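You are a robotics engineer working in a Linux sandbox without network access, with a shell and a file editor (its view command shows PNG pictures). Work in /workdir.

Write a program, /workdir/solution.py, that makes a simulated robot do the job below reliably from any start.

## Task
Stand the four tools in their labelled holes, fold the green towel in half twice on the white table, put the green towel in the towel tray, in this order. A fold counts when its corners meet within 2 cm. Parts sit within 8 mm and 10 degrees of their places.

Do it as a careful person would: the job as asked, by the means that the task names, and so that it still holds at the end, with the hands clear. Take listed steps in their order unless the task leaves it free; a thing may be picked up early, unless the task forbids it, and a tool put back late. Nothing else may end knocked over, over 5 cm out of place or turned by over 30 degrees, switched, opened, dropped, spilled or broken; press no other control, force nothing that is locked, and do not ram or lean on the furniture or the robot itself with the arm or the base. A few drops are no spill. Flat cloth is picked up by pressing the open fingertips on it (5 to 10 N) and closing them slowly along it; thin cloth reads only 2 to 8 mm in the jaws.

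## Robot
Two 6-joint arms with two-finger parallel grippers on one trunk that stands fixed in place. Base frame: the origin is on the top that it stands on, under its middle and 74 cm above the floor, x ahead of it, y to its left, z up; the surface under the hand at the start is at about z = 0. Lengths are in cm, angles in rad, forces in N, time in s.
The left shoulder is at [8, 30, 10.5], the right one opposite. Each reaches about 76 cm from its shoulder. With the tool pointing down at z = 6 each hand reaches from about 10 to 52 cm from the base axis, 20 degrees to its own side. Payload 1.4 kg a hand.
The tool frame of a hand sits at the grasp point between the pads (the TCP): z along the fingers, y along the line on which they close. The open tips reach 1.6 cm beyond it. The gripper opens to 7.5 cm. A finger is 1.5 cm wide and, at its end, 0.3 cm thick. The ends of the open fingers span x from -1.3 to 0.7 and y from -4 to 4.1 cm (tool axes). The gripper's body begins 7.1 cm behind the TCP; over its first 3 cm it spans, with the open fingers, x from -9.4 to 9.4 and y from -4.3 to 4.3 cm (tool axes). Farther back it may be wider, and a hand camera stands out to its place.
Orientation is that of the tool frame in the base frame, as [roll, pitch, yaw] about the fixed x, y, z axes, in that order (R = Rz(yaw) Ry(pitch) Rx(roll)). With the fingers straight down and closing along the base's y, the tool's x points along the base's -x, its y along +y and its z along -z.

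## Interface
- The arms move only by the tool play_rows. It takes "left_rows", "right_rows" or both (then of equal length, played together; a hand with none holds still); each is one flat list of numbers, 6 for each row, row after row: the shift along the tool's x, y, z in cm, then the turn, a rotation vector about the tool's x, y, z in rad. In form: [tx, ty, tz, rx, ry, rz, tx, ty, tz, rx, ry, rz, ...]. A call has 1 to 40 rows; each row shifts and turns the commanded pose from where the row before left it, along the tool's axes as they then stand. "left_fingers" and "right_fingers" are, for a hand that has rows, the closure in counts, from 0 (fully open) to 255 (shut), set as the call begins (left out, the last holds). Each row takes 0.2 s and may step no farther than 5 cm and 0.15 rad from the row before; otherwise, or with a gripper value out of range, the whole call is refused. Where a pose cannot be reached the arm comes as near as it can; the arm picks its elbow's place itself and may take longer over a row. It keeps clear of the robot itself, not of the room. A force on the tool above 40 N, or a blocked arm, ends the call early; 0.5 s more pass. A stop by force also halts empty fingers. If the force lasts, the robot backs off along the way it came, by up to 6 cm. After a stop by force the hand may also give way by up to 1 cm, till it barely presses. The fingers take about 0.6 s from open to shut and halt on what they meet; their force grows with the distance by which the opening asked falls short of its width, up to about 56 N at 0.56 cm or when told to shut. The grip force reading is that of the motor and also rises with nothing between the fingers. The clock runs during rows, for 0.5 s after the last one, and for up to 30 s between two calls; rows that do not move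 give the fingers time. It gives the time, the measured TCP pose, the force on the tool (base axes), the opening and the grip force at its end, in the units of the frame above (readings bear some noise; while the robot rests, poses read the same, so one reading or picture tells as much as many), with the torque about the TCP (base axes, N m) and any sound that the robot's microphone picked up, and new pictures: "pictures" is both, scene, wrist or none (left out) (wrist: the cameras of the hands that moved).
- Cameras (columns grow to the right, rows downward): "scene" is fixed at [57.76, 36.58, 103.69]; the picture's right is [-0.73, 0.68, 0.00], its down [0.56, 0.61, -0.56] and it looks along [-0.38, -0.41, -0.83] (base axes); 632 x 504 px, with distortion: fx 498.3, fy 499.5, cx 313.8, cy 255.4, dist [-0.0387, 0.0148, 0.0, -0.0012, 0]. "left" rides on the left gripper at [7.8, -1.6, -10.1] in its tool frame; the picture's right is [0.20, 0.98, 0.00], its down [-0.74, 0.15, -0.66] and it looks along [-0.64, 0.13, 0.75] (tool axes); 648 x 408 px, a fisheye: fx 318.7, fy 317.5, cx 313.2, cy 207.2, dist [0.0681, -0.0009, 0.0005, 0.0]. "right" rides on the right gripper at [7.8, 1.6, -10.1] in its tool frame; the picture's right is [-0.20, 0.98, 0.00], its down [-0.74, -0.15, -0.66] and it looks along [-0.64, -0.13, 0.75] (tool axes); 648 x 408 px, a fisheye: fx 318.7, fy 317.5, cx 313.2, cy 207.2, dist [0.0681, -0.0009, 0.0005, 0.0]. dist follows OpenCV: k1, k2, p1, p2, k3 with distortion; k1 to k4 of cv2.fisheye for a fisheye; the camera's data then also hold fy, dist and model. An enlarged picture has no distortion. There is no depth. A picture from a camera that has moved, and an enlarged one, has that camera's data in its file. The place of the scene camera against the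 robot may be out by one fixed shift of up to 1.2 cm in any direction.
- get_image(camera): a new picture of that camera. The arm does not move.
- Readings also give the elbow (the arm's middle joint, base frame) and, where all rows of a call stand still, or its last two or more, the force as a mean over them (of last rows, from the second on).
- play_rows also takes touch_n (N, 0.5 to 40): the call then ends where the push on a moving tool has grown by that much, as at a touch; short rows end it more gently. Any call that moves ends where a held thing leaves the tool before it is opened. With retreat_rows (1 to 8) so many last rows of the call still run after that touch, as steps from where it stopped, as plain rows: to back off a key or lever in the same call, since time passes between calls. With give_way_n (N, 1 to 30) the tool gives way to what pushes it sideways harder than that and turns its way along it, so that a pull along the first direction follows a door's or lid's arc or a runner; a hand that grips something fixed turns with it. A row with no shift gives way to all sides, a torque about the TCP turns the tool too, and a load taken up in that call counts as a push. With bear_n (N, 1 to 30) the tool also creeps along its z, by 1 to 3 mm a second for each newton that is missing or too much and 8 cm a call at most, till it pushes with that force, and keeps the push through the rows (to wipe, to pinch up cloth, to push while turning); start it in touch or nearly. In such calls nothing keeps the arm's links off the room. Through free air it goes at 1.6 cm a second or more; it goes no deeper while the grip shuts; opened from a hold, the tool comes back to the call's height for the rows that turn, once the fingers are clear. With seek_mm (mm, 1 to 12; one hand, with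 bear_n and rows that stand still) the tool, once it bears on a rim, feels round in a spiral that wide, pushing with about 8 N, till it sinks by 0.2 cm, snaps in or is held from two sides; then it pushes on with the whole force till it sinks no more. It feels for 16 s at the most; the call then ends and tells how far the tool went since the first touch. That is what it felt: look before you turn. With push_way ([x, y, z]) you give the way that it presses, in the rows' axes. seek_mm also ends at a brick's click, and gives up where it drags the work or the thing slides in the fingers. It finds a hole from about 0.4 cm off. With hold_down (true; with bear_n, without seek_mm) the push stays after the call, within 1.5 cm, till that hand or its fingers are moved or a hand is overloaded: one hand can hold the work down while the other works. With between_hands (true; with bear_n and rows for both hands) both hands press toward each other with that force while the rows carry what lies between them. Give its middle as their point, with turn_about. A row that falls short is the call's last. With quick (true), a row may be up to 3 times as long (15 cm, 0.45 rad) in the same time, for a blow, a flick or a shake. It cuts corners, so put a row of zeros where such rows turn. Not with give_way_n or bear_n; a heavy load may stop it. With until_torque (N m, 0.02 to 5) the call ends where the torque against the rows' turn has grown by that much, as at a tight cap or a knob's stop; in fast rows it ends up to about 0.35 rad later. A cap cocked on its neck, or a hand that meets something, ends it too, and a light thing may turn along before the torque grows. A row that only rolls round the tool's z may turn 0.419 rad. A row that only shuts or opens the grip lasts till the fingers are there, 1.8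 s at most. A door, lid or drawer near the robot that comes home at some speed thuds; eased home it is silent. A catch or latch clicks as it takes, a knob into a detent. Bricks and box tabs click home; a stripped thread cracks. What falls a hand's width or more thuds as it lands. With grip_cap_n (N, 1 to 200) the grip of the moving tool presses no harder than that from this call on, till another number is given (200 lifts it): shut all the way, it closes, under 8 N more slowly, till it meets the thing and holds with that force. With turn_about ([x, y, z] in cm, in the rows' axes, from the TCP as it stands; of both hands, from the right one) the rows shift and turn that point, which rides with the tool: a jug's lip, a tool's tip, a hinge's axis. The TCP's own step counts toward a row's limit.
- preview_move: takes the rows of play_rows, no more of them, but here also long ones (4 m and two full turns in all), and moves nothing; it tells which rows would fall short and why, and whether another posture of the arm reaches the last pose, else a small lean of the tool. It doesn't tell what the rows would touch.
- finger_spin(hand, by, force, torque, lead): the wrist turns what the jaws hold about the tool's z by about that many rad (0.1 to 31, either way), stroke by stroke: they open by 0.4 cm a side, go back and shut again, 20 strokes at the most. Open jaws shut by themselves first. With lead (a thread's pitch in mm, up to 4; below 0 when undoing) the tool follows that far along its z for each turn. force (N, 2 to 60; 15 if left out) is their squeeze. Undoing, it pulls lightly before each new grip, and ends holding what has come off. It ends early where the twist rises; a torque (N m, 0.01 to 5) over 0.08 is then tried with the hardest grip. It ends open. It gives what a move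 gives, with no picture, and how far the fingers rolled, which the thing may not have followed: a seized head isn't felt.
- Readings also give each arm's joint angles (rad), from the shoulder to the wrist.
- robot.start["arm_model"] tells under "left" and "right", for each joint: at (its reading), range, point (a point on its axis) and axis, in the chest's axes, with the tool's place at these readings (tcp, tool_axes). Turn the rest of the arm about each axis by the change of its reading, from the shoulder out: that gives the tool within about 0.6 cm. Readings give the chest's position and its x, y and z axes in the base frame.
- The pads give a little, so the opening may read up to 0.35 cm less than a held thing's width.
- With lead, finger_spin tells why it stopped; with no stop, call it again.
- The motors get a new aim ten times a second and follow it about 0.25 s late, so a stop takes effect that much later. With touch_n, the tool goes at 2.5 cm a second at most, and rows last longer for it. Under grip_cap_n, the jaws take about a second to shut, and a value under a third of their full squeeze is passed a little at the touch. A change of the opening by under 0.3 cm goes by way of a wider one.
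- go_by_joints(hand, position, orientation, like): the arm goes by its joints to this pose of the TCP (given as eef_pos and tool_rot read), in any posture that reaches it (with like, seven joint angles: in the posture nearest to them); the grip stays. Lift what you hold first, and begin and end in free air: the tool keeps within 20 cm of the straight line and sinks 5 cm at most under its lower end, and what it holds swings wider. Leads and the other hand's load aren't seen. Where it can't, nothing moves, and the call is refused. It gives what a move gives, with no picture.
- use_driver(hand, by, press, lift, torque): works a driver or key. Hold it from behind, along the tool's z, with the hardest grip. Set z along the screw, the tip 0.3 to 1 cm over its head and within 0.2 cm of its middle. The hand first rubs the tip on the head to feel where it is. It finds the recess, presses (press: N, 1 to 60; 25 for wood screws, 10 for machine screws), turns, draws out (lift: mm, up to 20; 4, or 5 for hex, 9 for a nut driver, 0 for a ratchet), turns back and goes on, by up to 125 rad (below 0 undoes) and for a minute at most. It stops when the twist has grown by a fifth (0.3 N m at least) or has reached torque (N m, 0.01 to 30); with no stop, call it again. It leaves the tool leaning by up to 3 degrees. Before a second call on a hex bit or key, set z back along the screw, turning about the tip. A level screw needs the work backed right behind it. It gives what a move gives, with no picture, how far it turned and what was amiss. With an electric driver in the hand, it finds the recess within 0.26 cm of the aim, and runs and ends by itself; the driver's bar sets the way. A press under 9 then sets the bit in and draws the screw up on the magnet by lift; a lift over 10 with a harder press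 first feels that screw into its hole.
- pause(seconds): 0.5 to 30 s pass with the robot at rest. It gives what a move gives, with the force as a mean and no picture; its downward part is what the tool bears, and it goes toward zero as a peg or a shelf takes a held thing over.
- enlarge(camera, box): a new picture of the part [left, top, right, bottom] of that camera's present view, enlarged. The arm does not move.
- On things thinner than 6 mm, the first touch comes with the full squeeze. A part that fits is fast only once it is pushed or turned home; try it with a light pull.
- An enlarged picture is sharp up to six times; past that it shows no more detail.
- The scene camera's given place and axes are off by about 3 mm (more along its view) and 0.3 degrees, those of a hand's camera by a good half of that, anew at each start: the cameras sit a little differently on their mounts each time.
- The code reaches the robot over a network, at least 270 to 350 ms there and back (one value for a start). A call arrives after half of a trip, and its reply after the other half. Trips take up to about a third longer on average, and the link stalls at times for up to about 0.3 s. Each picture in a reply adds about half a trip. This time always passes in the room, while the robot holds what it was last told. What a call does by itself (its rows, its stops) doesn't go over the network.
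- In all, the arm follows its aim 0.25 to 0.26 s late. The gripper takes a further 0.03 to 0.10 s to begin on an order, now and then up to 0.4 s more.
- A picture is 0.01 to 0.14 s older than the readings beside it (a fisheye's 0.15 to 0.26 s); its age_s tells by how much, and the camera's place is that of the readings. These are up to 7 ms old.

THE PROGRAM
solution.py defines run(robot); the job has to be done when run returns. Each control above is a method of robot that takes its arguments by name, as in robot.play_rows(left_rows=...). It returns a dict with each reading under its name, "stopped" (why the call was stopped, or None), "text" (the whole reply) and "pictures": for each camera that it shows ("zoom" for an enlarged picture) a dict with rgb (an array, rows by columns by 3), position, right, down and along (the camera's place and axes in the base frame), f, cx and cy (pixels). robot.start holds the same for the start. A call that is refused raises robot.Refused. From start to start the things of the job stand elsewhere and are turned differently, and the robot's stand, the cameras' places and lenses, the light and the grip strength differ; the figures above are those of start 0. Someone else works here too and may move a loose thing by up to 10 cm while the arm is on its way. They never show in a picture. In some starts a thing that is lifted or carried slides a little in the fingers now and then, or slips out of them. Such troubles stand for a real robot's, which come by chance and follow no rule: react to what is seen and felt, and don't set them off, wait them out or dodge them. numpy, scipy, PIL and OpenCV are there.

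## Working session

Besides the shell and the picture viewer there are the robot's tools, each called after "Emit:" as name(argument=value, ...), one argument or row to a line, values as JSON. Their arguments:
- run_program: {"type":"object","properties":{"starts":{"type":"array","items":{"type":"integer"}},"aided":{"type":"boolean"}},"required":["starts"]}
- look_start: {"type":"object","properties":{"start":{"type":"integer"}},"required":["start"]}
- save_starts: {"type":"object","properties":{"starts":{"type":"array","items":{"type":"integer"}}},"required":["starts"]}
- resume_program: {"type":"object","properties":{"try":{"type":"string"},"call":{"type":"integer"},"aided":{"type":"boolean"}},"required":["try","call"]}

Start 0 reads:
clock: 0.0
left_eef_pos: [39.69, 29.66, 11.73]
left_tool_rot: [-3.138, -0.014, 3.14]
left_ft_force: [-0.1, 0.4, -0.7]
left_torque: [-0.02, 0.02, 0.0]
left_gripper_width: 7.54
left_finger_force: 0.1
left_joint angles: [0.007, 0.44, 0.0, 1.319, 1.396, 1.567, 0.005]
left_elbow: [19.41, 29.88, 34.26]
right_eef_pos: [15.99, -54.06, 12.23]
right_tool_rot: [-3.131, -0.004, 3.14]
right_ft_force: [0.5, 0.2, -0.1]
right_torque: [-0.01, 0.02, -0.02]
right_gripper_width: 7.49
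right_finger_force: 0.0
right_joint angles: [-1.026, 0.026, 0.0, 1.812, 1.299, 1.58, -1.026]
right_elbow: [7.56, -32.56, 36.78]
chest position: [0.02, -0.0, 10.5]
chest axes: [[1.0, 0.0, 0.0], [0.0, 1.0, 0.0], [0.0, 0.0, 1.0]]
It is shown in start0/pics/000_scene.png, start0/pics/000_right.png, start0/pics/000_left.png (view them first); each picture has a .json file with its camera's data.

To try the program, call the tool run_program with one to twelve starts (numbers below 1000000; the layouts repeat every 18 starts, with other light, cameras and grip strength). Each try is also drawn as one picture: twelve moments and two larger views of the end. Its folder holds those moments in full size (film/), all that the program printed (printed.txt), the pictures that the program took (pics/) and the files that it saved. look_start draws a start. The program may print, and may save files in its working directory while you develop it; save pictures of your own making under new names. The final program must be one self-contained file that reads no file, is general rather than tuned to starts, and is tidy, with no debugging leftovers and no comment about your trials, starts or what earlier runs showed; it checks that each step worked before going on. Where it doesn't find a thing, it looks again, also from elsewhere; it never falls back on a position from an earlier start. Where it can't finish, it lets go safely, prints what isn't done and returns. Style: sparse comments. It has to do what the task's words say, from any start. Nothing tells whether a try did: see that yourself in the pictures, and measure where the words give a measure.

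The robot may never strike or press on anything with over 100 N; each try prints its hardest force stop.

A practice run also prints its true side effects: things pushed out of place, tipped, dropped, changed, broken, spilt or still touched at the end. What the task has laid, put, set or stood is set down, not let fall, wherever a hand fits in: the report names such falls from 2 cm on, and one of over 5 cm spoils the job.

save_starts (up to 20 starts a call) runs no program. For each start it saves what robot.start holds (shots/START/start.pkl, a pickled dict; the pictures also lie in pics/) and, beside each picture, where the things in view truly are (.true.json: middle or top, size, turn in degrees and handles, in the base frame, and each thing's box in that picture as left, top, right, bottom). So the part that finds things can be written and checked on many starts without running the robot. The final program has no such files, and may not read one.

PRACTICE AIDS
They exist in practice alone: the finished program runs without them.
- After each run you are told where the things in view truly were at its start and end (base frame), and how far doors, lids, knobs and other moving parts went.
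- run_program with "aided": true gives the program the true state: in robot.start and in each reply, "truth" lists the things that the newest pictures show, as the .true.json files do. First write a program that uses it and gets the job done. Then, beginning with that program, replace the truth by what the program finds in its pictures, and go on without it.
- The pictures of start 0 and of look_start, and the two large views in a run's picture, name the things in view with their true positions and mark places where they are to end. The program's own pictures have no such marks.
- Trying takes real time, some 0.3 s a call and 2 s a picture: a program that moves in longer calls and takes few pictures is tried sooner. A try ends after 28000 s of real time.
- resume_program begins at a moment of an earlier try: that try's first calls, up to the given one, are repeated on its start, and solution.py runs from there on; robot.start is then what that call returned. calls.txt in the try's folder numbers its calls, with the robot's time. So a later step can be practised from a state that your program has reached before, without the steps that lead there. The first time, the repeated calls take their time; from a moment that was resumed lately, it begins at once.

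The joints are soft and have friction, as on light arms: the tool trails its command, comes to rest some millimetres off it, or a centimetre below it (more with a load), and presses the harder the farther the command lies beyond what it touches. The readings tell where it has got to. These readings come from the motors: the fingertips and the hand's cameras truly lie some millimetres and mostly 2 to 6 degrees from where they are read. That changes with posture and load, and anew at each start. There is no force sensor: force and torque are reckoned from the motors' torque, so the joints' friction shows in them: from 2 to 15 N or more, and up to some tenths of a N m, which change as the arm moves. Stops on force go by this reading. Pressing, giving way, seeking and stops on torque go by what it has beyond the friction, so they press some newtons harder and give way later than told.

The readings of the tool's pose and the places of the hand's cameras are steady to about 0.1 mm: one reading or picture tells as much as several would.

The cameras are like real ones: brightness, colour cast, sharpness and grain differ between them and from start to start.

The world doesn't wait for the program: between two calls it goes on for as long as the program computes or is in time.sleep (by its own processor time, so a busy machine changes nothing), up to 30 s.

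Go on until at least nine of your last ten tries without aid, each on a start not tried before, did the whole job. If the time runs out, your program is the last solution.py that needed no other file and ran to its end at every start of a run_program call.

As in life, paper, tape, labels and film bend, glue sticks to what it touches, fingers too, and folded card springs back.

```bash
cd /workdir && ls -laR . | head -50 && cat start0/pics/*.json && nproc && free -g && python3 -c "import cv2, scipy, numpy; print(cv2.__version__, scipy.__version__, numpy.__version__)"
```

```text
.:
total 16
drwxr-xr-x  4 agent agent 4096 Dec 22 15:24 .
drwxr-xr-x 22 root  root  4096 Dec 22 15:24 ..
drwxr-xr-x  2 agent agent 4096 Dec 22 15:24 pics
drwxr-xr-x  3 agent agent 4096 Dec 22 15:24 start0

./pics:
total 8
drwxr-xr-x 2 agent agent 4096 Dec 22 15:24 .
drwxr-xr-x 4 agent agent 4096 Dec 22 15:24 ..

./start0:
total 12
drwxr-xr-x 3 agent agent 4096 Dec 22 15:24 .
drwxr-xr-x 4 agent agent 4096 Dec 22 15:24 ..
drwxr-xr-x 2 agent agent 4096 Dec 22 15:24 pics

./start0/pics:
total 1052
drwxr-xr-x 2 agent agent   4096 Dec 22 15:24 .
drwxr-xr-x 3 agent agent   4096 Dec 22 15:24 ..
-rw-r--r-- 1 agent agent    268 Jan  1  1970 000_left.json
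-rw-r--r-- 1 agent agent 328447 Jan  1  1970 000_left.png
-rw-r--r-- 1 agent agent    268 Jan  1  1970 000_right.json
-rw-r--r-- 1 agent agent 314692 Jan  1  1970 000_right.png
-rw-r--r-- 1 agent agent    272 Jan  1  1970 000_scene.json
-rw-r--r-- 1 agent agent 408152 Jan  1  1970 000_scene.png
{"position": [31.95, 28.12, 21.94], "right": [-0.2013, 0.9796, -0.0021], "down": [0.7466, 0.1548, 0.6469], "along": [0.634, 0.1287, -0.7625], "f": 318.7, "cx": 313.2, "cy": 207.2, "fy": 317.5, "dist": [0.0681, -0.0009, 0.0005, 0.0], "model": "fisheye", "age_s": 0.164}{"position": [8.3, -52.36, 22.33], "right": [0.2046, 0.9788, -0.0101], "down": [0.7398, -0.1478, 0.6565], "along": [0.641, -0.1418, -0.7543], "f": 318.7, "cx": 313.2, "cy": 207.2, "fy": 317.5, "dist": [0.0681, -0.0009, 0.0005, 0.0], "model": "fisheye", "age_s": 0.199}{"position": [57.76, 36.58, 103.69], "right": [-0.7328, 0.6805, 0.0], "down": [0.5622, 0.6054, -0.5633], "along": [-0.3833, -0.4128, -0.8262], "f": 498.3, "cx": 313.8, "cy": 255.4, "fy": 499.5, "dist": [-0.0387, 0.0148, 0.0, -0.0012, 0], "model": "radial", "age_s": 0.029}2
               total        used        free      shared  buff/cache   available
Mem:               3           0           3           0           0           3
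Swap:              0           0           0
4.12.0 1.16.1 2.3.5
```

View /workdir/start0/pics/000_scene.png

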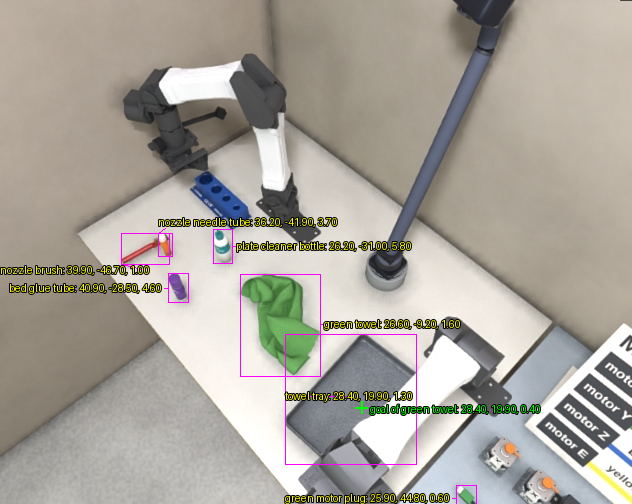

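View /workdir/start0/pics/000_right.png

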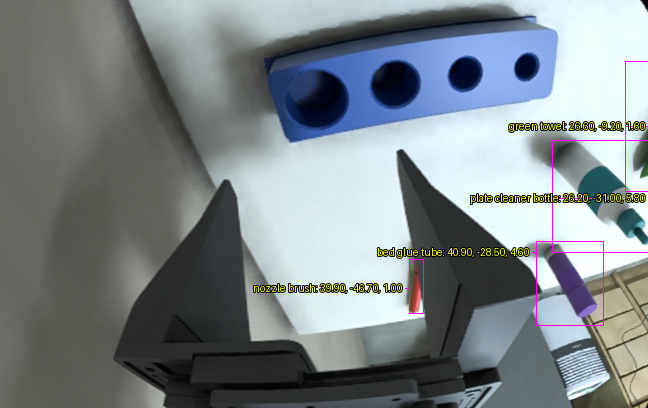

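View /workdir/start0/pics/000_left.png

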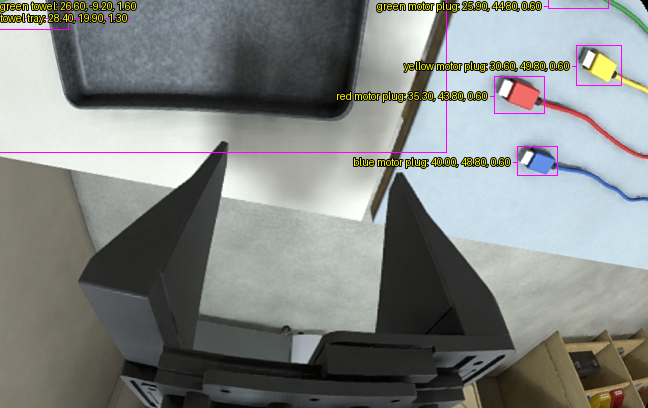

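Emit:
save_starts(
  starts=[0,1,2,3,4,5,6,7,8,9,10,11,12,13,14,15,16,17],
)

```text
shots/0: start.pkl, pics/000_scene.true.json, pics/000_right.true.json, pics/000_left.true.json
shots/1: start.pkl, pics/000_scene.true.json, pics/000_right.true.json, pics/000_left.true.json
shots/2: start.pkl, pics/000_scene.true.json, pics/000_right.true.json, pics/000_left.true.json
shots/3: start.pkl, pics/000_scene.true.json, pics/000_right.true.json, pics/000_left.true.json
shots/4: start.pkl, pics/000_scene.true.json, pics/000_right.true.json, pics/000_left.true.json
shots/5: start.pkl, pics/000_scene.true.json, pics/000_right.true.json, pics/000_left.true.json
shots/6: start.pkl, pics/000_scene.true.json, pics/000_right.true.json, pics/000_left.true.json
shots/7: start.pkl, pics/000_scene.true.json, pics/000_right.true.json, pics/000_left.true.json
shots/8: start.pkl, pics/000_scene.true.json, pics/000_right.true.json, pics/000_left.true.json
shots/9: start.pkl, pics/000_scene.true.json, pics/000_right.true.json, pics/000_left.true.json
shots/10: start.pkl, pics/000_scene.true.json, pics/000_right.true.json, pics/000_left.true.json
shots/11: start.pkl, pics/000_scene.true.json, pics/000_right.true.json, pics/000_left.true.json
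shots/12: start.pkl, pics/000_scene.true.json, pics/000_right.true.json, pics/000_left.true.json
shots/13: start.pkl, pics/000_scene.true.json, pics/000_right.true.json, pics/000_left.true.json
shots/14: start.pkl, pics/000_scene.true.json, pics/000_right.true.json, pics/000_left.true.json
shots/15: start.pkl, pics/000_scene.true.json, pics/000_right.true.json, pics/000_left.true.json
shots/16: start.pkl, pics/000_scene.true.json, pics/000_right.true.json, pics/000_left.true.json
shots/17: start.pkl, pics/000_scene.true.json, pics/000_right.true.json, pics/000_left.true.json
```

```bash
cd /workdir && ls shots/0 shots/0/pics; cat shots/0/pics/*.true.json; python3 -c "
import pickle
d=pickle.load(open('shots/0/start.pkl','rb'))
for k,v in d.items():
    if k=='pictures':
        for c,p in v.items():
            print(c,{a:(b if a!='rgb' else b.shape) for a,b in p.items()})
    else: print(k,':',v)
"
```

```text
shots/0:
pics
start.pkl

shots/0/pics:
000_left.json
000_left.png
000_left.true.json
000_right.json
000_right.png
000_right.true.json
000_scene.json
000_scene.png
000_scene.true.json
{"time_s": 0.0, "things": [{"name": "plate cleaner bottle", "centre": [26.2, -31.0, 5.8], "size": [3.5, 3.5, 11.6], "yaw": 92.0, "tilt": 0, "foot_top_z": [0.0, 11.6]}, {"name": "bed glue tube", "centre": [40.9, -28.5, 4.6], "size": [2.6, 2.6, 9.2], "yaw": 108.0, "tilt": 0, "foot_top_z": [0.0, 9.2]}, {"name": "nozzle needle tube", "centre": [36.2, -41.9, 3.7], "size": [1.9, 1.9, 7.4], "yaw": 69.0, "tilt": 0, "foot_top_z": [0.0, 7.4]}, {"name": "nozzle brush", "centre": [39.9, -46.7, 1.0], "size": [1.4, 1.9, 13.0], "yaw": -95.0, "tilt": 90, "foot_top_z": [0.0, 1.9]}, {"name": "green towel", "centre": [26.6, -9.2, 1.6], "corners": [[34.1, 4.4, 0.6], [23.1, 1.0, 1.3], [19.0, -15.0, 1.8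], [30.3, -19.5, 1.0]], "top_z": 5.8, "own_corners": [[21.3, -13.7, 0.1], [30.3, -19.5, 1.0], [28.5, 3.7, 0.1], [23.9, 1.1, 0.1]], "lies_open": 0.24, "box": [-55, -129, 68, 29]}, {"name": "white table", "top": [15.5, -14.0, 0.0], "size": [99.0, 69.0], "yaw": -90.0}, {"name": "tray", "top": [28.4, 19.9, 0.4], "size": [20.9, 25.9], "yaw": 96.0}, {"name": "towel tray", "centre": [28.4, 19.9, 1.3], "size": [21.5, 26.5, 2.5], "yaw": 96.0, "tilt": 0, "foot_top_z": [0.0, 2.5], "box": [-50, -179, 446, 152]}, {"name": "red motor plug", "centre": [35.3, 43.8, 0.6], "size": [1.7, 1.2, 3.2], "yaw": -180.0, "tilt": 90, "foot_top_z": [0.0, 1.2], "box": [494, 76, 544, 113]}, {"name": "blue motor plug", "centre": [40.0, 48.8, 0.6], "size": [1.7, 1.2, 3.2], "yaw": -180.0, "tilt": 90, "foot_top_z": [0.0, 1.2], "box": [517, 146, 557, 175]}, {"name": "green motor plug", "centre": [25.9, 44.8, 0.6], "size": [1.7, 1.2, 3.2], "yaw": -180.0, "tilt": 90, "foot_top_z": [0.0, 1.2], "box": [548, -46, 608, 8]}, {"name": "yellow motor plug", "centre": [30.6, 49.8, 0.6], "size": [1.7, 1.2, 3.2], "yaw": -180.0, "tilt": 90, "foot_top_z": [0.0, 1.2], "box": [576, 45, 621, 85]}]}{"time_s": 0.0, "things": [{"name": "plate cleaner bottle", "centre": [26.2, -31.0, 5.8], "size": [3.5, 3.5, 11.6], "yaw": 92.0, "tilt": 0, "foot_top_z": [0.0, 11.6], "box": [552, 140, 649, 252]}, {"name": "bed glue tube", "centre": [40.9, -28.5, 4.6], "size": [2.6, 2.6, 9.2], "yaw": 108.0, "tilt": 0, "foot_top_z": [0.0, 9.2], "box": [536, 241, 603, 325]}, {"name": "nozzle needle tube", "centre": [36.2, -41.9, 3.7], "size": [1.9, 1.9, 7.4], "yaw": 69.0, "tilt": 0, "foot_top_z": [0.0, 7.4]}, {"name": "nozzle brush", "centre": [39.9, -46.7, 1.0], "size": [1.4, 1.9, 13.0], "yaw": -95.0, "tilt": 90, "foot_top_z": [0.0, 1.9], "box": [409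, 259, 423, 313]}, {"name": "green towel", "centre": [26.6, -9.2, 1.6], "corners": [[34.1, 4.4, 0.6], [23.1, 1.0, 1.3], [19.0, -15.0, 1.8], [30.3, -19.5, 1.0]], "top_z": 5.8, "own_corners": [[21.3, -13.7, 0.1], [30.3, -19.5, 1.0], [28.5, 3.7, 0.1], [23.9, 1.1, 0.1]], "lies_open": 0.24, "box": [625, 61, 706, 191]}, {"name": "white table", "top": [15.5, -14.0, 0.0], "size": [99.0, 69.0], "yaw": -90.0}, {"name": "tray", "top": [28.4, 19.9, 0.4], "size": [20.9, 25.9], "yaw": 96.0}, {"name": "towel tray", "centre": [28.4, 19.9, 1.3], "size": [21.5, 26.5, 2.5], "yaw": 96.0, "tilt": 0, "foot_top_z": [0.0, 2.5]}, {"name": "red motor plug", "centre": [35.3, 43.8, 0.6], "size": [1.7, 1.2, 3.2], "yaw": -180.0, "tilt": 90, "foot_top_z": [0.0, 1.2]}, {"name": "blue motor plug", "centre": [40.0, 48.8, 0.6], "size": [1.7, 1.2, 3.2], "yaw": -180.0, "tilt": 90, "foot_top_z": [0.0, 1.2]}, {"name": "green motor plug", "centre": [25.9, 44.8, 0.6], "size": [1.7, 1.2, 3.2], "yaw": -180.0, "tilt": 90, "foot_top_z": [0.0, 1.2]}, {"name": "yellow motor plug", "centre": [30.6, 49.8, 0.6], "size": [1.7, 1.2, 3.2], "yaw": -180.0, "tilt": 90, "foot_top_z": [0.0, 1.2]}]}{"time_s": 0.0, "things": [{"name": "plate cleaner bottle", "centre": [26.2, -31.0, 5.8], "size": [3.5, 3.5, 11.6], "yaw": 92.0, "tilt": 0, "foot_top_z": [0.0, 11.6], "box": [213, 229, 232, 263]}, {"name": "bed glue tube", "centre": [40.9, -28.5, 4.6], "size": [2.6, 2.6, 9.2], "yaw": 108.0, "tilt": 0, "foot_top_z": [0.0, 9.2], "box": [168, 273, 188, 302]}, {"name": "nozzle needle tube", "centre": [36.2, -41.9, 3.7], "size": [1.9, 1.9, 7.4], "yaw": 69.0, "tilt": 0, "foot_top_z": [0.0, 7.4], "box": [158, 233, 172, 256]}, {"name": "nozzle brush", "centre": [39.9, -46.7, 1.0], "size": [1.4, 1.9, 13.0], "yaw": -95.0, "tilt": 90, "foot_top_z":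 [0.0, 1.9], "box": [121, 233, 169, 264]}, {"name": "green towel", "centre": [26.6, -9.2, 1.6], "corners": [[34.1, 4.4, 0.6], [23.1, 1.0, 1.3], [19.0, -15.0, 1.8], [30.3, -19.5, 1.0]], "top_z": 5.8, "own_corners": [[21.3, -13.7, 0.1], [30.3, -19.5, 1.0], [28.5, 3.7, 0.1], [23.9, 1.1, 0.1]], "lies_open": 0.24, "box": [240, 274, 320, 376]}, {"name": "white table", "top": [15.5, -14.0, 0.0], "size": [99.0, 69.0], "yaw": -90.0}, {"name": "tray", "top": [28.4, 19.9, 0.4], "size": [20.9, 25.9], "yaw": 96.0}, {"name": "towel tray", "centre": [28.4, 19.9, 1.3], "size": [21.5, 26.5, 2.5], "yaw": 96.0, "tilt": 0, "foot_top_z": [0.0, 2.5], "box": [285, 334, 416, 464]}, {"name": "red motor plug", "centre": [35.3, 43.8, 0.6], "size": [1.7, 1.2, 3.2], "yaw": -180.0, "tilt": 90, "foot_top_z": [0.0, 1.2]}, {"name": "blue motor plug", "centre": [40.0, 48.8, 0.6], "size": [1.7, 1.2, 3.2], "yaw": -180.0, "tilt": 90, "foot_top_z": [0.0, 1.2]}, {"name": "green motor plug", "centre": [25.9, 44.8, 0.6], "size": [1.7, 1.2, 3.2], "yaw": -180.0, "tilt": 90, "foot_top_z": [0.0, 1.2], "box": [456, 485, 476, 506]}, {"name": "yellow motor plug", "centre": [30.6, 49.8, 0.6], "size": [1.7, 1.2, 3.2], "yaw": -180.0, "tilt": 90, "foot_top_z": [0.0, 1.2]}]}stopped : None
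text : clock: 0.0
left_eef_pos: [39.69, 29.66, 11.73]
left_tool_rot: [-3.138, -0.014, 3.14]
left_ft_force: [-0.1, 0.4, -0.7]
left_torque: [-0.02, 0.02, 0.0]
left_gripper_width: 7.54
left_finger_force: 0.1
left_joint angles: [0.007, 0.44, 0.0, 1.319, 1.396, 1.567, 0.005]
left_elbow: [19.41, 29.88, 34.26]
right_eef_pos: [15.99, -54.06, 12.23]
right_tool_rot: [-3.131, -0.004, 3.14]
right_ft_force: [0.5, 0.2, -0.1]
right_torque: [-0.01, 0.02, -0.02]
right_gripper_width: 7.49
right_finger_force: 0.0
right_joint angles: [-1.026, 0.026, 0.0, 1.812, 1.299, 1.58, -1.026]
right_elbow: [7.56, -32.56, 36.78]
chest position: [0.02, -0.0, 10.5]
chest axes: [[1.0, 0.0, 0.0], [0.0, 1.0, 0.0], [0.0, 0.0, 1.0]]
clock : 0.0
left_eef_pos : [39.69, 29.66, 11.73]
left_tool_rot : [-3.138, -0.014, 3.14]
left_ft_force : [-0.1, 0.4, -0.7]
left_torque : [-0.02, 0.02, 0.0]
left_gripper_width : 7.54
left_finger_force : 0.1
left_joint angles : [0.007, 0.44, 0.0, 1.319, 1.396, 1.567, 0.005]
left_elbow : [19.41, 29.88, 34.26]
right_eef_pos : [15.99, -54.06, 12.23]
right_tool_rot : [-3.131, -0.004, 3.14]
right_ft_force : [0.5, 0.2, -0.1]
right_torque : [-0.01, 0.02, -0.02]
right_gripper_width : 7.49
right_finger_force : 0.0
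right_joint angles : [-1.026, 0.026, 0.0, 1.812, 1.299, 1.58, -1.026]
right_elbow : [7.56, -32.56, 36.78]
chest position : [0.02, -0.0, 10.5]
chest axes : [[1.0, 0.0, 0.0], [0.0, 1.0, 0.0], [0.0, 0.0, 1.0]]
scene {'position': array([ 57.76,  36.58, 103.69]), 'right': array([-0.7328,  0.6805,  0.    ]), 'down': array([ 0.5622,  0.6054, -0.5633]), 'along': array([-0.3833, -0.4128, -0.8262]), 'f': 498.3, 'cx': 313.8, 'cy': 255.4, 'fy': 499.5, 'dist': array([-0.0387,  0.0148,  0.    , -0.0012,  0.    ]), 'model': 'radial', 'age_s': 0.029, 'rgb': (504, 632, 3)}
right {'position': array([  8.3 , -52.36,  22.33]), 'right': array([ 0.2046,  0.9788, -0.0101]), 'down': array([ 0.7398, -0.1478,  0.6565]), 'along': array([ 0.641 , -0.1418, -0.7543]), 'f': 318.7, 'cx': 313.2, 'cy': 207.2, 'fy': 317.5, 'dist': array([ 0.0681, -0.0009,  0.0005,  0.    ]), 'model': 'fisheye', 'age_s': 0.199, 'rgb': (408, 648, 3)}
left {'position': array([31.95, 28.12, 21.94]), 'right': array([-0.2013,  0.9796, -0.0021]), 'down': array([0.7466, 0.1548, 0.6469]), 'along': array([ 0.634 ,  0.1287, -0.7625]), 'f': 318.7, 'cx': 313.2, 'cy': 207.2, 'fy': 317.5, 'dist': array([ 0.0681, -0.0009,  0.0005,  0.    ]), 'model': 'fisheye', 'age_s': 0.164, 'rgb': (408, 648, 3)}
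arm_model : {'left': {'at': [0.00681, 0.44, 0.0, 1.31947, 1.39591, 1.56661, 0.00593], 'range': [[-2.58309, 3.01942], [-1.53589, 2.05949], [0.0, 0.0], [0.03491, 3.05433], [-1.53589, 1.53589], [0.03491, 3.10669], [-2.05949, 2.05949]], 'point': [[6.0, 30.0, -4.09], [8.0, 29.98, 0.0], [8.0, 29.98, 0.0], [19.25, 29.91, 23.89], [44.44, 29.74, 25.18], [48.28, 29.71, 17.73], [44.28, 29.72, 14.26]], 'axis': [[0.0, 0.0, -1.0], [0.0068, 1.0, 0.0], [0.0, 0.0, 0.0], [0.0068, 1.0, 0.0], [0.0068, 1.0, 0.0], [0.9999, -0.0068, -0.0139], [0.0139, 0.0042, 0.9999]], 'slides': [False, False, False, False, False, False, False], 'tcp': [39.7, 29.67, 1.22], 'tool_axes': [[-0.9999, 0.0009, 0.0139], [0.0009, 1.0, -0.0042], [-0.0139, -0.0042, -0.9999]]}, 'right': {'at': [-1.02643, 0.02583, 0.0, 1.8113, 1.29818, 1.57917, -1.02556], 'range': [[-2.58309, 3.01942], [-1.53589, 2.05949], [0.0, 0.0], [0.03491, 3.05433], [-1.53589, 1.53589], [0.03491, 3.10669], [-2.05949, 2.05949]], 'point': [[6.0, -30.0, -4.09], [7.04, -31.71, 0.0], [7.04, -31.71, 0.0], [7.39, -32.29, 26.39], [20.45, -53.87, 25.73], [22.52, -57.29, 18.36], [20.46, -53.94, 14.8]], 'axis': [[0.0, 0.0, 1.0], [0.8555, 0.5178, 0.0], [0.0, 0.0, 0.0], [0.8555, 0.5178, 0.0], [0.8555, 0.5178, 0.0], [-0.5178, 0.8555, -0.0063], [-0.004, -0.0097, -0.9999]], 'slides': [False, False, False, False, False, False, False], 'tcp': [16.0, -54.06, 1.72], 'tool_axes': [[-1.0, 0.001, 0.004], [0.001, 1.0, -0.0097], [-0.004, -0.0097, -0.9999]]}}
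```

```bash
cd /workdir && mkdir -p v && cat > mont.py <<'E'
import pickle,cv2,numpy as np,json
def load(s): return pickle.load(open(f'shots/{s}/start.pkl','rb'))
for k in range(3):
    ims=[]
    for s in range(6*k,6*k+6):
        im=load(s)['pictures']['scene']['rgb'][:,:,::-1].copy()
        im=cv2.resize(im,(632,504))
        cv2.putText(im,str(s),(10,30),0,1,(0,0,255),2)
        ims.append(im)
    cv2.imwrite(f'v/m{k}.png',np.vstack([np.hstack(ims[:3]),np.hstack(ims[3:])]))
for s in range(18):
    d=load(s)
    p=d['pictures']['scene']
    print('--',s,p['position'],p['along'],p['f'],p['rgb'].shape,d['pictures']['right']['rgb'].shape,d['pictures']['right']['f'],d['pictures']['right']['model'],d['left_eef_pos'],d['right_eef_pos'],d['chest position'])
    for t in json.load(open(f'shots/{s}/pics/000_scene.true.json'))['things']:
        if 'plug' in t['name']: continue
        t.pop('box',None)
        print('   ',' '.join(str(v) for v in t.values()))
E
python3 mont.py
```

```text
-- 0 [ 57.76  36.58 103.69] [-0.3833 -0.4128 -0.8262] 498.3 (504, 632, 3) (408, 648, 3) 318.7 fisheye [39.69, 29.66, 11.73] [15.99, -54.06, 12.23] [0.02, -0.0, 10.5]
    plate cleaner bottle [26.2, -31.0, 5.8] [3.5, 3.5, 11.6] 92.0 0 [0.0, 11.6]
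    bed glue tube [40.9, -28.5, 4.6] [2.6, 2.6, 9.2] 108.0 0 [0.0, 9.2]
    nozzle needle tube [36.2, -41.9, 3.7] [1.9, 1.9, 7.4] 69.0 0 [0.0, 7.4]
    nozzle brush [39.9, -46.7, 1.0] [1.4, 1.9, 13.0] -95.0 90 [0.0, 1.9]
    green towel [26.6, -9.2, 1.6] [[34.1, 4.4, 0.6], [23.1, 1.0, 1.3], [19.0, -15.0, 1.8], [30.3, -19.5, 1.0]] 5.8 [[21.3, -13.7, 0.1], [30.3, -19.5, 1.0], [28.5, 3.7, 0.1], [23.9, 1.1, 0.1]] 0.24
    white table [15.5, -14.0, 0.0] [99.0, 69.0] -90.0
    tray [28.4, 19.9, 0.4] [20.9, 25.9] 96.0
    towel tray [28.4, 19.9, 1.3] [21.5, 26.5, 2.5] 96.0 0 [0.0, 2.5]
-- 1 [ 91.08 -27.39  93.88] [-0.5801  0.0904 -0.8095] 546.5 (504, 632, 3) (408, 648, 3) 318.7 fisheye [39.67, 29.69, 11.77] [15.98, -53.95, 12.24] [-0.01, -0.02, 10.51]
    plate cleaner bottle [26.2, -37.7, 5.8] [3.5, 3.5, 11.6] 55.0 0 [0.0, 11.6]
    bed glue tube [36.1, -43.5, 4.6] [2.6, 2.6, 9.2] 63.0 0 [0.0, 9.2]
    nozzle needle tube [34.8, -34.1, 3.7] [1.9, 1.9, 7.4] 107.0 0 [0.0, 7.4]
    nozzle brush [30.2, -56.7, 1.0] [1.4, 1.9, 13.0] -65.0 90 [0.0, 1.9]
    green towel [26.6, -9.2, 1.6] [[34.1, 4.4, 0.6], [23.1, 1.0, 1.3], [19.0, -15.0, 1.8], [30.3, -19.5, 1.0]] 5.8 [[21.3, -13.7, 0.1], [30.3, -19.5, 1.0], [28.5, 3.7, 0.1], [23.9, 1.1, 0.1]] 0.24
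    white table [15.5, -14.0, 0.0] [99.0, 69.0] -90.0
    tray [28.8, 22.7, 0.4] [20.9, 25.9] 92.0
    towel tray [28.8, 22.7, 1.3] [21.5, 26.5, 2.5] 92.0 0 [0.0, 2.5]
-- 2 [22.48 63.27 97.41] [-0.1426 -0.6165 -0.7743] 489.7 (504, 632, 3) (408, 648, 3) 318.7 fisheye [39.71, 29.66, 12.36] [39.37, -29.67, 12.74] [-0.01, 0.01, 10.49]
    plate cleaner bottle [38.5, -26.3, 5.8] [3.5, 3.5, 11.6] 109.0 0 [0.0, 11.6]
    bed glue tube [33.1, -35.1, 4.6] [2.6, 2.6, 9.2] 111.0 0 [0.0, 9.2]
    nozzle needle tube [38.6, -40.3, 3.7] [1.9, 1.9, 7.4] 83.0 0 [0.0, 7.4]
    nozzle brush [32.1, -53.7, 1.0] [1.4, 1.9, 13.0] -82.0 90 [0.0, 1.9]
    green towel [26.6, -9.2, 1.6] [[34.1, 4.4, 0.6], [23.1, 1.0, 1.3], [19.0, -15.0, 1.8], [30.3, -19.5, 1.0]] 5.8 [[21.3, -13.7, 0.1], [30.3, -19.5, 1.0], [28.5, 3.7, 0.1], [23.9, 1.1, 0.1]] 0.24
    white table [15.5, -14.0, 0.0] [99.0, 69.0] -90.0
    tray [31.0, 21.3, 0.4] [20.9, 25.9] 87.0
    towel tray [31.0, 21.3, 1.3] [21.5, 26.5, 2.5] 87.0 0 [0.0, 2.5]
-- 3 [ 68.48 -51.09 104.4 ] [-0.3604  0.2702 -0.8928] 461.4 (504, 632, 3) (408, 648, 3) 318.7 fisheye [39.64, 29.67, 11.72] [39.73, -29.74, 12.23] [0.01, -0.01, 10.5]
    plate cleaner bottle [37.3, -34.4, 5.8] [3.5, 3.5, 11.6] 69.0 0 [0.0, 11.6]
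    bed glue tube [30.6, -31.3, 4.6] [2.6, 2.6, 9.2] 106.0 0 [0.0, 9.2]
    nozzle needle tube [33.7, -40.3, 3.7] [1.9, 1.9, 7.4] 119.0 0 [0.0, 7.4]
    nozzle brush [27.8, -55.7, 1.0] [1.4, 1.9, 13.0] -99.0 90 [0.0, 1.9]
    green towel [26.6, -9.2, 1.6] [[34.1, 4.4, 0.6], [23.1, 1.0, 1.3], [19.0, -15.0, 1.8], [30.3, -19.5, 1.0]] 5.8 [[21.3, -13.7, 0.1], [30.3, -19.5, 1.0], [28.5, 3.7, 0.1], [23.9, 1.1, 0.1]] 0.24
    tray [28.2, 20.7, 0.4] [20.9, 25.9] 83.0
    towel tray [28.2, 20.7, 1.3] [21.5, 26.5, 2.5] 83.0 0 [0.0, 2.5]
-- 4 [125.73 -21.74 105.96] [-0.7177  0.0042 -0.6963] 649.9 (504, 632, 3) (408, 648, 3) 318.7 fisheye [39.69, 29.68, 11.73] [15.96, -54.09, 12.27] [-0.0, -0.01, 10.5]
    plate cleaner bottle [26.1, -28.1, 5.8] [3.5, 3.5, 11.6] 116.0 0 [0.0, 11.6]
    bed glue tube [33.8, -38.1, 4.6] [2.6, 2.6, 9.2] 105.0 0 [0.0, 9.2]
    nozzle needle tube [26.3, -47.2, 3.7] [1.9, 1.9, 7.4] 93.0 0 [0.0, 7.4]
    nozzle brush [32.8, -53.0, 1.0] [1.4, 1.9, 13.0] -110.0 90 [0.0, 1.9]
    green towel [26.6, -9.2, 1.6] [[34.1, 4.4, 0.6], [23.1, 1.0, 1.3], [19.0, -15.0, 1.8], [30.3, -19.5, 1.0]] 5.8 [[21.3, -13.7, 0.1], [30.3, -19.5, 1.0], [28.5, 3.7, 0.1], [23.9, 1.1, 0.1]] 0.24
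    white table [15.5, -14.0, 0.0] [99.0, 69.0] -90.0
    tray [30.0, 16.4, 0.4] [20.9, 25.9] 87.0
    towel tray [30.0, 16.4, 1.3] [21.5, 26.5, 2.5] 87.0 0 [0.0, 2.5]
-- 5 [ 91.03 -45.04  86.94] [-0.5718  0.2542 -0.78  ] 519.3 (504, 632, 3) (408, 648, 3) 318.7 fisheye [39.56, 29.66, 12.42] [39.61, -29.67, 12.79] [-0.01, -0.01, 10.51]
    plate cleaner bottle [28.3, -34.4, 5.8] [3.5, 3.5, 11.6] 105.0 0 [0.0, 11.6]
    bed glue tube [26.8, -28.8, 4.6] [2.6, 2.6, 9.2] 83.0 0 [0.0, 9.2]
    nozzle needle tube [25.1, -40.9, 3.7] [1.9, 1.9, 7.4] 64.0 0 [0.0, 7.4]
    nozzle brush [40.3, -41.1, 1.0] [1.4, 1.9, 13.0] -110.0 90 [0.0, 1.9]
    green towel [26.6, -9.2, 1.6] [[34.1, 4.4, 0.6], [23.1, 1.0, 1.3], [19.0, -15.0, 1.8], [30.3, -19.5, 1.0]] 5.8 [[21.3, -13.7, 0.1], [30.3, -19.5, 1.0], [28.5, 3.7, 0.1], [23.9, 1.1, 0.1]] 0.24
    tray [32.7, 21.3, 0.4] [20.9, 25.9] 97.0
    towel tray [32.7, 21.3, 1.3] [21.5, 26.5, 2.5] 97.0 0 [0.0, 2.5]
-- 6 [101.71 -10.68  81.08] [-0.7225 -0.0828 -0.6864] 500.6 (504, 632, 3) (408, 648, 3) 318.7 fisheye [39.54, 29.65, 11.61] [15.95, -54.01, 12.29] [0.0, -0.01, 10.49]
    plate cleaner bottle [28.0, -38.0, 5.8] [3.5, 3.5, 11.6] 69.0 0 [0.0, 11.6]
    bed glue tube [23.9, -26.7, 4.6] [2.6, 2.6, 9.2] 115.0 0 [0.0, 9.2]
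    nozzle needle tube [29.0, -44.7, 3.7] [1.9, 1.9, 7.4] 59.0 0 [0.0, 7.4]
    nozzle brush [36.1, -51.3, 1.0] [1.4, 1.9, 13.0] -88.0 90 [0.0, 1.9]
    green towel [26.6, -9.2, 1.6] [[34.1, 4.4, 0.6], [23.1, 1.0, 1.3], [19.0, -15.0, 1.8], [30.3, -19.5, 1.0]] 5.8 [[21.3, -13.7, 0.1], [30.3, -19.5, 1.0], [28.5, 3.7, 0.1], [23.9, 1.1, 0.1]] 0.24
    white table [15.5, -14.0, 0.0] [99.0, 69.0] -90.0
    tray [32.5, 20.6, 0.4] [20.9, 25.9] 94.0
    towel tray [32.5, 20.6, 1.3] [21.5, 26.5, 2.5] 94.0 0 [0.0, 2.5]
-- 7 [ 99.03 -33.22  81.73] [-0.6786  0.1257 -0.7237] 539.8 (504, 632, 3) (408, 648, 3) 318.7 fisheye [39.71, 29.68, 11.71] [16.07, -54.23, 12.22] [-0.0, -0.01, 10.51]
    plate cleaner bottle [37.5, -31.1, 5.8] [3.5, 3.5, 11.6] 72.0 0 [0.0, 11.6]
    bed glue tube [24.8, -28.8, 4.6] [2.6, 2.6, 9.2] 71.0 0 [0.0, 9.2]
    nozzle needle tube [24.6, -46.6, 3.7] [1.9, 1.9, 7.4] 96.0 0 [0.0, 7.4]
    nozzle brush [40.6, -48.8, 1.0] [1.4, 1.9, 13.0] -93.0 90 [0.0, 1.9]
    green towel [26.6, -9.2, 1.6] [[34.1, 4.4, 0.6], [23.1, 1.0, 1.3], [19.0, -15.0, 1.8], [30.3, -19.5, 1.0]] 5.8 [[21.3, -13.7, 0.1], [30.3, -19.5, 1.0], [28.5, 3.7, 0.1], [23.9, 1.1, 0.1]] 0.24
    white table [15.5, -14.0, 0.0] [99.0, 69.0] -90.0
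    tray [27.2, 21.5, 0.4] [20.9, 25.9] 97.0
    towel tray [27.2, 21.5, 1.3] [21.5, 26.5, 2.5] 97.0 0 [0.0, 2.5]
-- 8 [111.45  20.16 118.05] [-0.598  -0.2911 -0.7467] 649.9 (504, 632, 3) (408, 648, 3) 318.7 fisheye [39.68, 29.64, 11.79] [39.82, -29.67, 12.22] [-0.0, 0.01, 10.49]
    plate cleaner bottle [37.6, -27.2, 5.8] [3.5, 3.5, 11.6] 119.0 0 [0.0, 11.6]
    bed glue tube [26.5, -30.3, 4.6] [2.6, 2.6, 9.2] 78.0 0 [0.0, 9.2]
    nozzle needle tube [42.7, -36.2, 3.7] [1.9, 1.9, 7.4] 59.0 0 [0.0, 7.4]
    nozzle brush [25.7, -58.2, 1.0] [1.4, 1.9, 13.0] -77.0 90 [0.0, 1.9]
    green towel [26.6, -9.2, 1.6] [[34.1, 4.4, 0.6], [23.1, 1.0, 1.3], [19.0, -15.0, 1.8], [30.3, -19.5, 1.0]] 5.8 [[21.3, -13.7, 0.1], [30.3, -19.5, 1.0], [28.5, 3.7, 0.1], [23.9, 1.1, 0.1]] 0.24
    white table [15.5, -14.0, 0.0] [99.0, 69.0] -90.0
    tray [33.0, 21.9, 0.4] [20.9, 25.9] 94.0
    towel tray [33.0, 21.9, 1.3] [21.5, 26.5, 2.5] 94.0 0 [0.0, 2.5]
-- 9 [15.14 60.31 99.47] [-0.0689 -0.6073 -0.7915] 484.5 (504, 632, 3) (408, 648, 3) 318.7 fisheye [39.68, 29.62, 11.79] [39.46, -29.66, 12.33] [0.01, 0.0, 10.49]
    plate cleaner bottle [34.2, -31.4, 5.8] [3.5, 3.5, 11.6] 68.0 0 [0.0, 11.6]
    bed glue tube [41.4, -32.8, 4.6] [2.6, 2.6, 9.2] 80.0 0 [0.0, 9.2]
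    nozzle needle tube [33.7, -38.6, 3.7] [1.9, 1.9, 7.4] 81.0 0 [0.0, 7.4]
    nozzle brush [38.2, -50.8, 1.0] [1.4, 1.9, 13.0] -93.0 90 [0.0, 1.9]
    green towel [26.6, -9.2, 1.6] [[34.1, 4.4, 0.6], [23.1, 1.0, 1.3], [19.0, -15.0, 1.8], [30.3, -19.5, 1.0]] 5.8 [[21.3, -13.7, 0.1], [30.3, -19.5, 1.0], [28.5, 3.7, 0.1], [23.9, 1.1, 0.1]] 0.24
    white table [15.5, -14.0, 0.0] [99.0, 69.0] -90.0
    tray [33.7, 18.7, 0.4] [20.9, 25.9] 80.0
    towel tray [33.7, 18.7, 1.3] [21.5, 26.5, 2.5] 80.0 0 [0.0, 2.5]
-- 10 [24.17 63.96 94.56] [-0.166  -0.6326 -0.7565] 495.6 (504, 632, 3) (408, 648, 3) 318.7 fisheye [39.6, 29.7, 11.91] [39.32, -29.68, 12.4] [0.03, -0.01, 10.5]
    plate cleaner bottle [37.9, -27.9, 5.8] [3.5, 3.5, 11.6] 121.0 0 [0.0, 11.6]
    bed glue tube [37.0, -39.8, 4.6] [2.6, 2.6, 9.2] 82.0 0 [0.0, 9.2]
    nozzle needle tube [33.6, -35.2, 3.7] [1.9, 1.9, 7.4] 78.0 0 [0.0, 7.4]
    nozzle brush [28.9, -53.0, 1.0] [1.4, 1.9, 13.0] -109.0 90 [0.0, 1.9]
    green towel [26.6, -9.2, 1.6] [[34.1, 4.4, 0.6], [23.1, 1.0, 1.3], [19.0, -15.0, 1.8], [30.3, -19.5, 1.0]] 5.8 [[21.3, -13.7, 0.1], [30.3, -19.5, 1.0], [28.5, 3.7, 0.1], [23.9, 1.1, 0.1]] 0.24
    white table [15.5, -14.0, 0.0] [99.0, 69.0] -90.0
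    tray [31.5, 18.1, 0.4] [20.9, 25.9] 83.0
    towel tray [31.5, 18.1, 1.3] [21.5, 26.5, 2.5] 83.0 0 [0.0, 2.5]
-- 11 [ 89.91 -40.01  90.44] [-0.5743  0.2009 -0.7936] 535.4 (504, 632, 3) (408, 648, 3) 318.7 fisheye [39.83, 29.65, 11.5] [39.82, -29.65, 12.15] [-0.0, 0.01, 10.5]
    plate cleaner bottle [26.9, -33.2, 5.8] [3.5, 3.5, 11.6] 92.0 0 [0.0, 11.6]
    bed glue tube [44.4, -32.7, 4.6] [2.6, 2.6, 9.2] 79.0 0 [0.0, 9.2]
    nozzle needle tube [27.9, -41.3, 3.7] [1.9, 1.9, 7.4] 116.0 0 [0.0, 7.4]
    nozzle brush [40.1, -43.4, 1.0] [1.4, 1.9, 13.0] -89.0 90 [0.0, 1.9]
    green towel [26.6, -9.2, 1.6] [[34.1, 4.4, 0.6], [23.1, 1.0, 1.3], [19.0, -15.0, 1.8], [30.3, -19.5, 1.0]] 5.8 [[21.3, -13.7, 0.1], [30.3, -19.5, 1.0], [28.5, 3.7, 0.1], [23.9, 1.1, 0.1]] 0.24
    white table [15.5, -14.0, 0.0] [99.0, 69.0] -90.0
    tray [27.2, 22.0, 0.4] [20.9, 25.9] 96.0
    towel tray [27.2, 22.0, 1.3] [21.5, 26.5, 2.5] 96.0 0 [0.0, 2.5]
-- 12 [92.62  1.58 89.94] [-0.6594 -0.19   -0.7274] 499.7 (504, 632, 3) (408, 648, 3) 318.7 fisheye [39.61, 29.71, 11.73] [16.01, -54.07, 12.21] [0.01, 0.0, 10.49]
    plate cleaner bottle [34.2, -33.8, 5.8] [3.5, 3.5, 11.6] 108.0 0 [0.0, 11.6]
    bed glue tube [27.8, -39.8, 4.6] [2.6, 2.6, 9.2] 67.0 0 [0.0, 9.2]
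    nozzle needle tube [25.1, -47.4, 3.7] [1.9, 1.9, 7.4] 95.0 0 [0.0, 7.4]
    nozzle brush [38.8, -44.0, 1.0] [1.4, 1.9, 13.0] -125.0 90 [0.0, 1.9]
    green towel [26.6, -9.2, 1.6] [[34.1, 4.4, 0.6], [23.1, 1.0, 1.3], [19.0, -15.0, 1.8], [30.3, -19.5, 1.0]] 5.8 [[21.3, -13.7, 0.1], [30.3, -19.5, 1.0], [28.5, 3.7, 0.1], [23.9, 1.1, 0.1]] 0.24
    white table [15.5, -14.0, 0.0] [99.0, 69.0] -90.0
    tray [29.1, 18.9, 0.4] [20.9, 25.9] 104.0
    towel tray [29.1, 18.9, 1.3] [21.5, 26.5, 2.5] 104.0 0 [0.0, 2.5]
-- 13 [101.78 -23.65  81.03] [-0.7403  0.0393 -0.6711] 508.6 (504, 632, 3) (408, 648, 3) 318.7 fisheye [39.25, 29.67, 11.81] [39.68, -29.68, 12.2] [-0.01, -0.01, 10.5]
    plate cleaner bottle [29.2, -26.0, 5.8] [3.5, 3.5, 11.6] 83.0 0 [0.0, 11.6]
    bed glue tube [26.4, -33.5, 4.6] [2.6, 2.6, 9.2] 101.0 0 [0.0, 9.2]
    nozzle needle tube [34.9, -39.1, 3.7] [1.9, 1.9, 7.4] 97.0 0 [0.0, 7.4]
    nozzle brush [30.4, -54.0, 1.0] [1.4, 1.9, 13.0] -112.0 90 [0.0, 1.9]
    green towel [26.6, -9.2, 1.6] [[34.1, 4.4, 0.6], [23.1, 1.0, 1.3], [19.0, -15.0, 1.8], [30.3, -19.5, 1.0]] 5.8 [[21.3, -13.7, 0.1], [30.3, -19.5, 1.0], [28.5, 3.7, 0.1], [23.9, 1.1, 0.1]] 0.24
    white table [15.5, -14.0, 0.0] [99.0, 69.0] -90.0
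    tray [27.1, 22.9, 0.4] [20.9, 25.9] 88.0
    towel tray [27.1, 22.9, 1.3] [21.5, 26.5, 2.5] 88.0 0 [0.0, 2.5]
-- 14 [103.42 -12.27  77.7 ] [-0.7633 -0.0736 -0.6419] 498.9 (504, 632, 3) (408, 648, 3) 318.7 fisheye [39.7, 29.66, 11.69] [16.03, -54.1, 12.21] [0.0, 0.01, 10.5]
    plate cleaner bottle [37.1, -25.9, 5.8] [3.5, 3.5, 11.6] 52.0 0 [0.0, 11.6]
    bed glue tube [30.2, -39.2, 4.6] [2.6, 2.6, 9.2] 114.0 0 [0.0, 9.2]
    nozzle needle tube [27.2, -45.1, 3.7] [1.9, 1.9, 7.4] 86.0 0 [0.0, 7.4]
    nozzle brush [29.5, -51.6, 1.0] [1.4, 1.9, 13.0] -87.0 90 [0.0, 1.9]
    green towel [26.6, -9.2, 1.6] [[34.1, 4.4, 0.6], [23.1, 1.0, 1.3], [19.0, -15.0, 1.8], [30.3, -19.5, 1.0]] 5.8 [[21.3, -13.7, 0.1], [30.3, -19.5, 1.0], [28.5, 3.7, 0.1], [23.9, 1.1, 0.1]] 0.24
    white table [15.5, -14.0, 0.0] [99.0, 69.0] -90.0
    tray [32.7, 19.7, 0.4] [20.9, 25.9] 108.0
    towel tray [32.7, 19.7, 1.3] [21.5, 26.5, 2.5] 108.0 0 [0.0, 2.5]
-- 15 [56.5  58.52 88.01] [-0.4092 -0.5968 -0.6903] 512.1 (504, 632, 3) (408, 648, 3) 318.7 fisheye [39.64, 29.7, 11.69] [39.7, -29.66, 12.21] [0.01, -0.01, 10.5]
    plate cleaner bottle [30.1, -37.8, 5.8] [3.5, 3.5, 11.6] 99.0 0 [0.0, 11.6]
    bed glue tube [24.4, -31.7, 4.6] [2.6, 2.6, 9.2] 51.0 0 [0.0, 9.2]
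    nozzle needle tube [38.0, -35.3, 3.7] [1.9, 1.9, 7.4] 113.0 0 [0.0, 7.4]
    nozzle brush [28.0, -54.8, 1.0] [1.4, 1.9, 13.0] -81.0 90 [0.0, 1.9]
    green towel [26.6, -9.2, 1.6] [[34.1, 4.4, 0.6], [23.1, 1.0, 1.3], [19.0, -15.0, 1.8], [30.3, -19.5, 1.0]] 5.8 [[21.3, -13.7, 0.1], [30.3, -19.5, 1.0], [28.5, 3.7, 0.1], [23.9, 1.1, 0.1]] 0.24
    white table [15.5, -14.0, 0.0] [99.0, 69.0] -90.0
    tray [26.6, 19.6, 0.4] [20.9, 25.9] 85.0
    towel tray [26.6, 19.6, 1.3] [21.5, 26.5, 2.5] 85.0 0 [0.0, 2.5]
-- 16 [95.77  4.1  85.14] [-0.6809 -0.2104 -0.7015] 496.7 (504, 632, 3) (408, 648, 3) 318.7 fisheye [39.79, 29.7, 11.94] [16.07, -54.11, 12.2] [0.01, 0.01, 10.51]
    plate cleaner bottle [28.7, -34.9, 5.8] [3.5, 3.5, 11.6] 79.0 0 [0.0, 11.6]
    bed glue tube [26.1, -42.3, 4.6] [2.6, 2.6, 9.2] 74.0 0 [0.0, 9.2]
    nozzle needle tube [37.1, -47.4, 3.7] [1.9, 1.9, 7.4] 96.0 0 [0.0, 7.4]
    nozzle brush [41.9, -40.6, 1.0] [1.4, 1.9, 13.0] -101.0 90 [0.0, 1.9]
    green towel [26.6, -9.2, 1.6] [[34.1, 4.4, 0.6], [23.1, 1.0, 1.3], [19.0, -15.0, 1.8], [30.3, -19.5, 1.0]] 5.8 [[21.3, -13.7, 0.1], [30.3, -19.5, 1.0], [28.5, 3.7, 0.1], [23.9, 1.1, 0.1]] 0.24
    white table [15.5, -14.0, 0.0] [99.0, 69.0] -90.0
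    tray [33.5, 18.3, 0.4] [20.9, 25.9] 79.0
    towel tray [33.5, 18.3, 1.3] [21.5, 26.5, 2.5] 79.0 0 [0.0, 2.5]
-- 17 [67.44 35.18 98.85] [-0.4669 -0.4158 -0.7805] 491.8 (504, 632, 3) (408, 648, 3) 318.7 fisheye [39.66, 29.67, 11.46] [39.82, -29.69, 12.14] [-0.0, 0.01, 10.5]
    plate cleaner bottle [31.2, -25.8, 5.8] [3.5, 3.5, 11.6] 72.0 0 [0.0, 11.6]
    bed glue tube [25.0, -35.5, 4.6] [2.6, 2.6, 9.2] 62.0 0 [0.0, 9.2]
    nozzle needle tube [30.0, -38.6, 3.7] [1.9, 1.9, 7.4] 63.0 0 [0.0, 7.4]
    nozzle brush [27.7, -53.5, 1.0] [1.4, 1.9, 13.0] -52.0 90 [0.0, 1.9]
    green towel [26.6, -9.2, 1.6] [[34.1, 4.4, 0.6], [23.1, 1.0, 1.3], [19.0, -15.0, 1.8], [30.3, -19.5, 1.0]] 5.8 [[21.3, -13.7, 0.1], [30.3, -19.5, 1.0], [28.5, 3.7, 0.1], [23.9, 1.1, 0.1]] 0.24
    white table [15.5, -14.0, 0.0] [99.0, 69.0] -90.0
    tray [27.1, 19.1, 0.4] [20.9, 25.9] 98.0
    towel tray [27.1, 19.1, 1.3] [21.5, 26.5, 2.5] 98.0 0 [0.0, 2.5]
```

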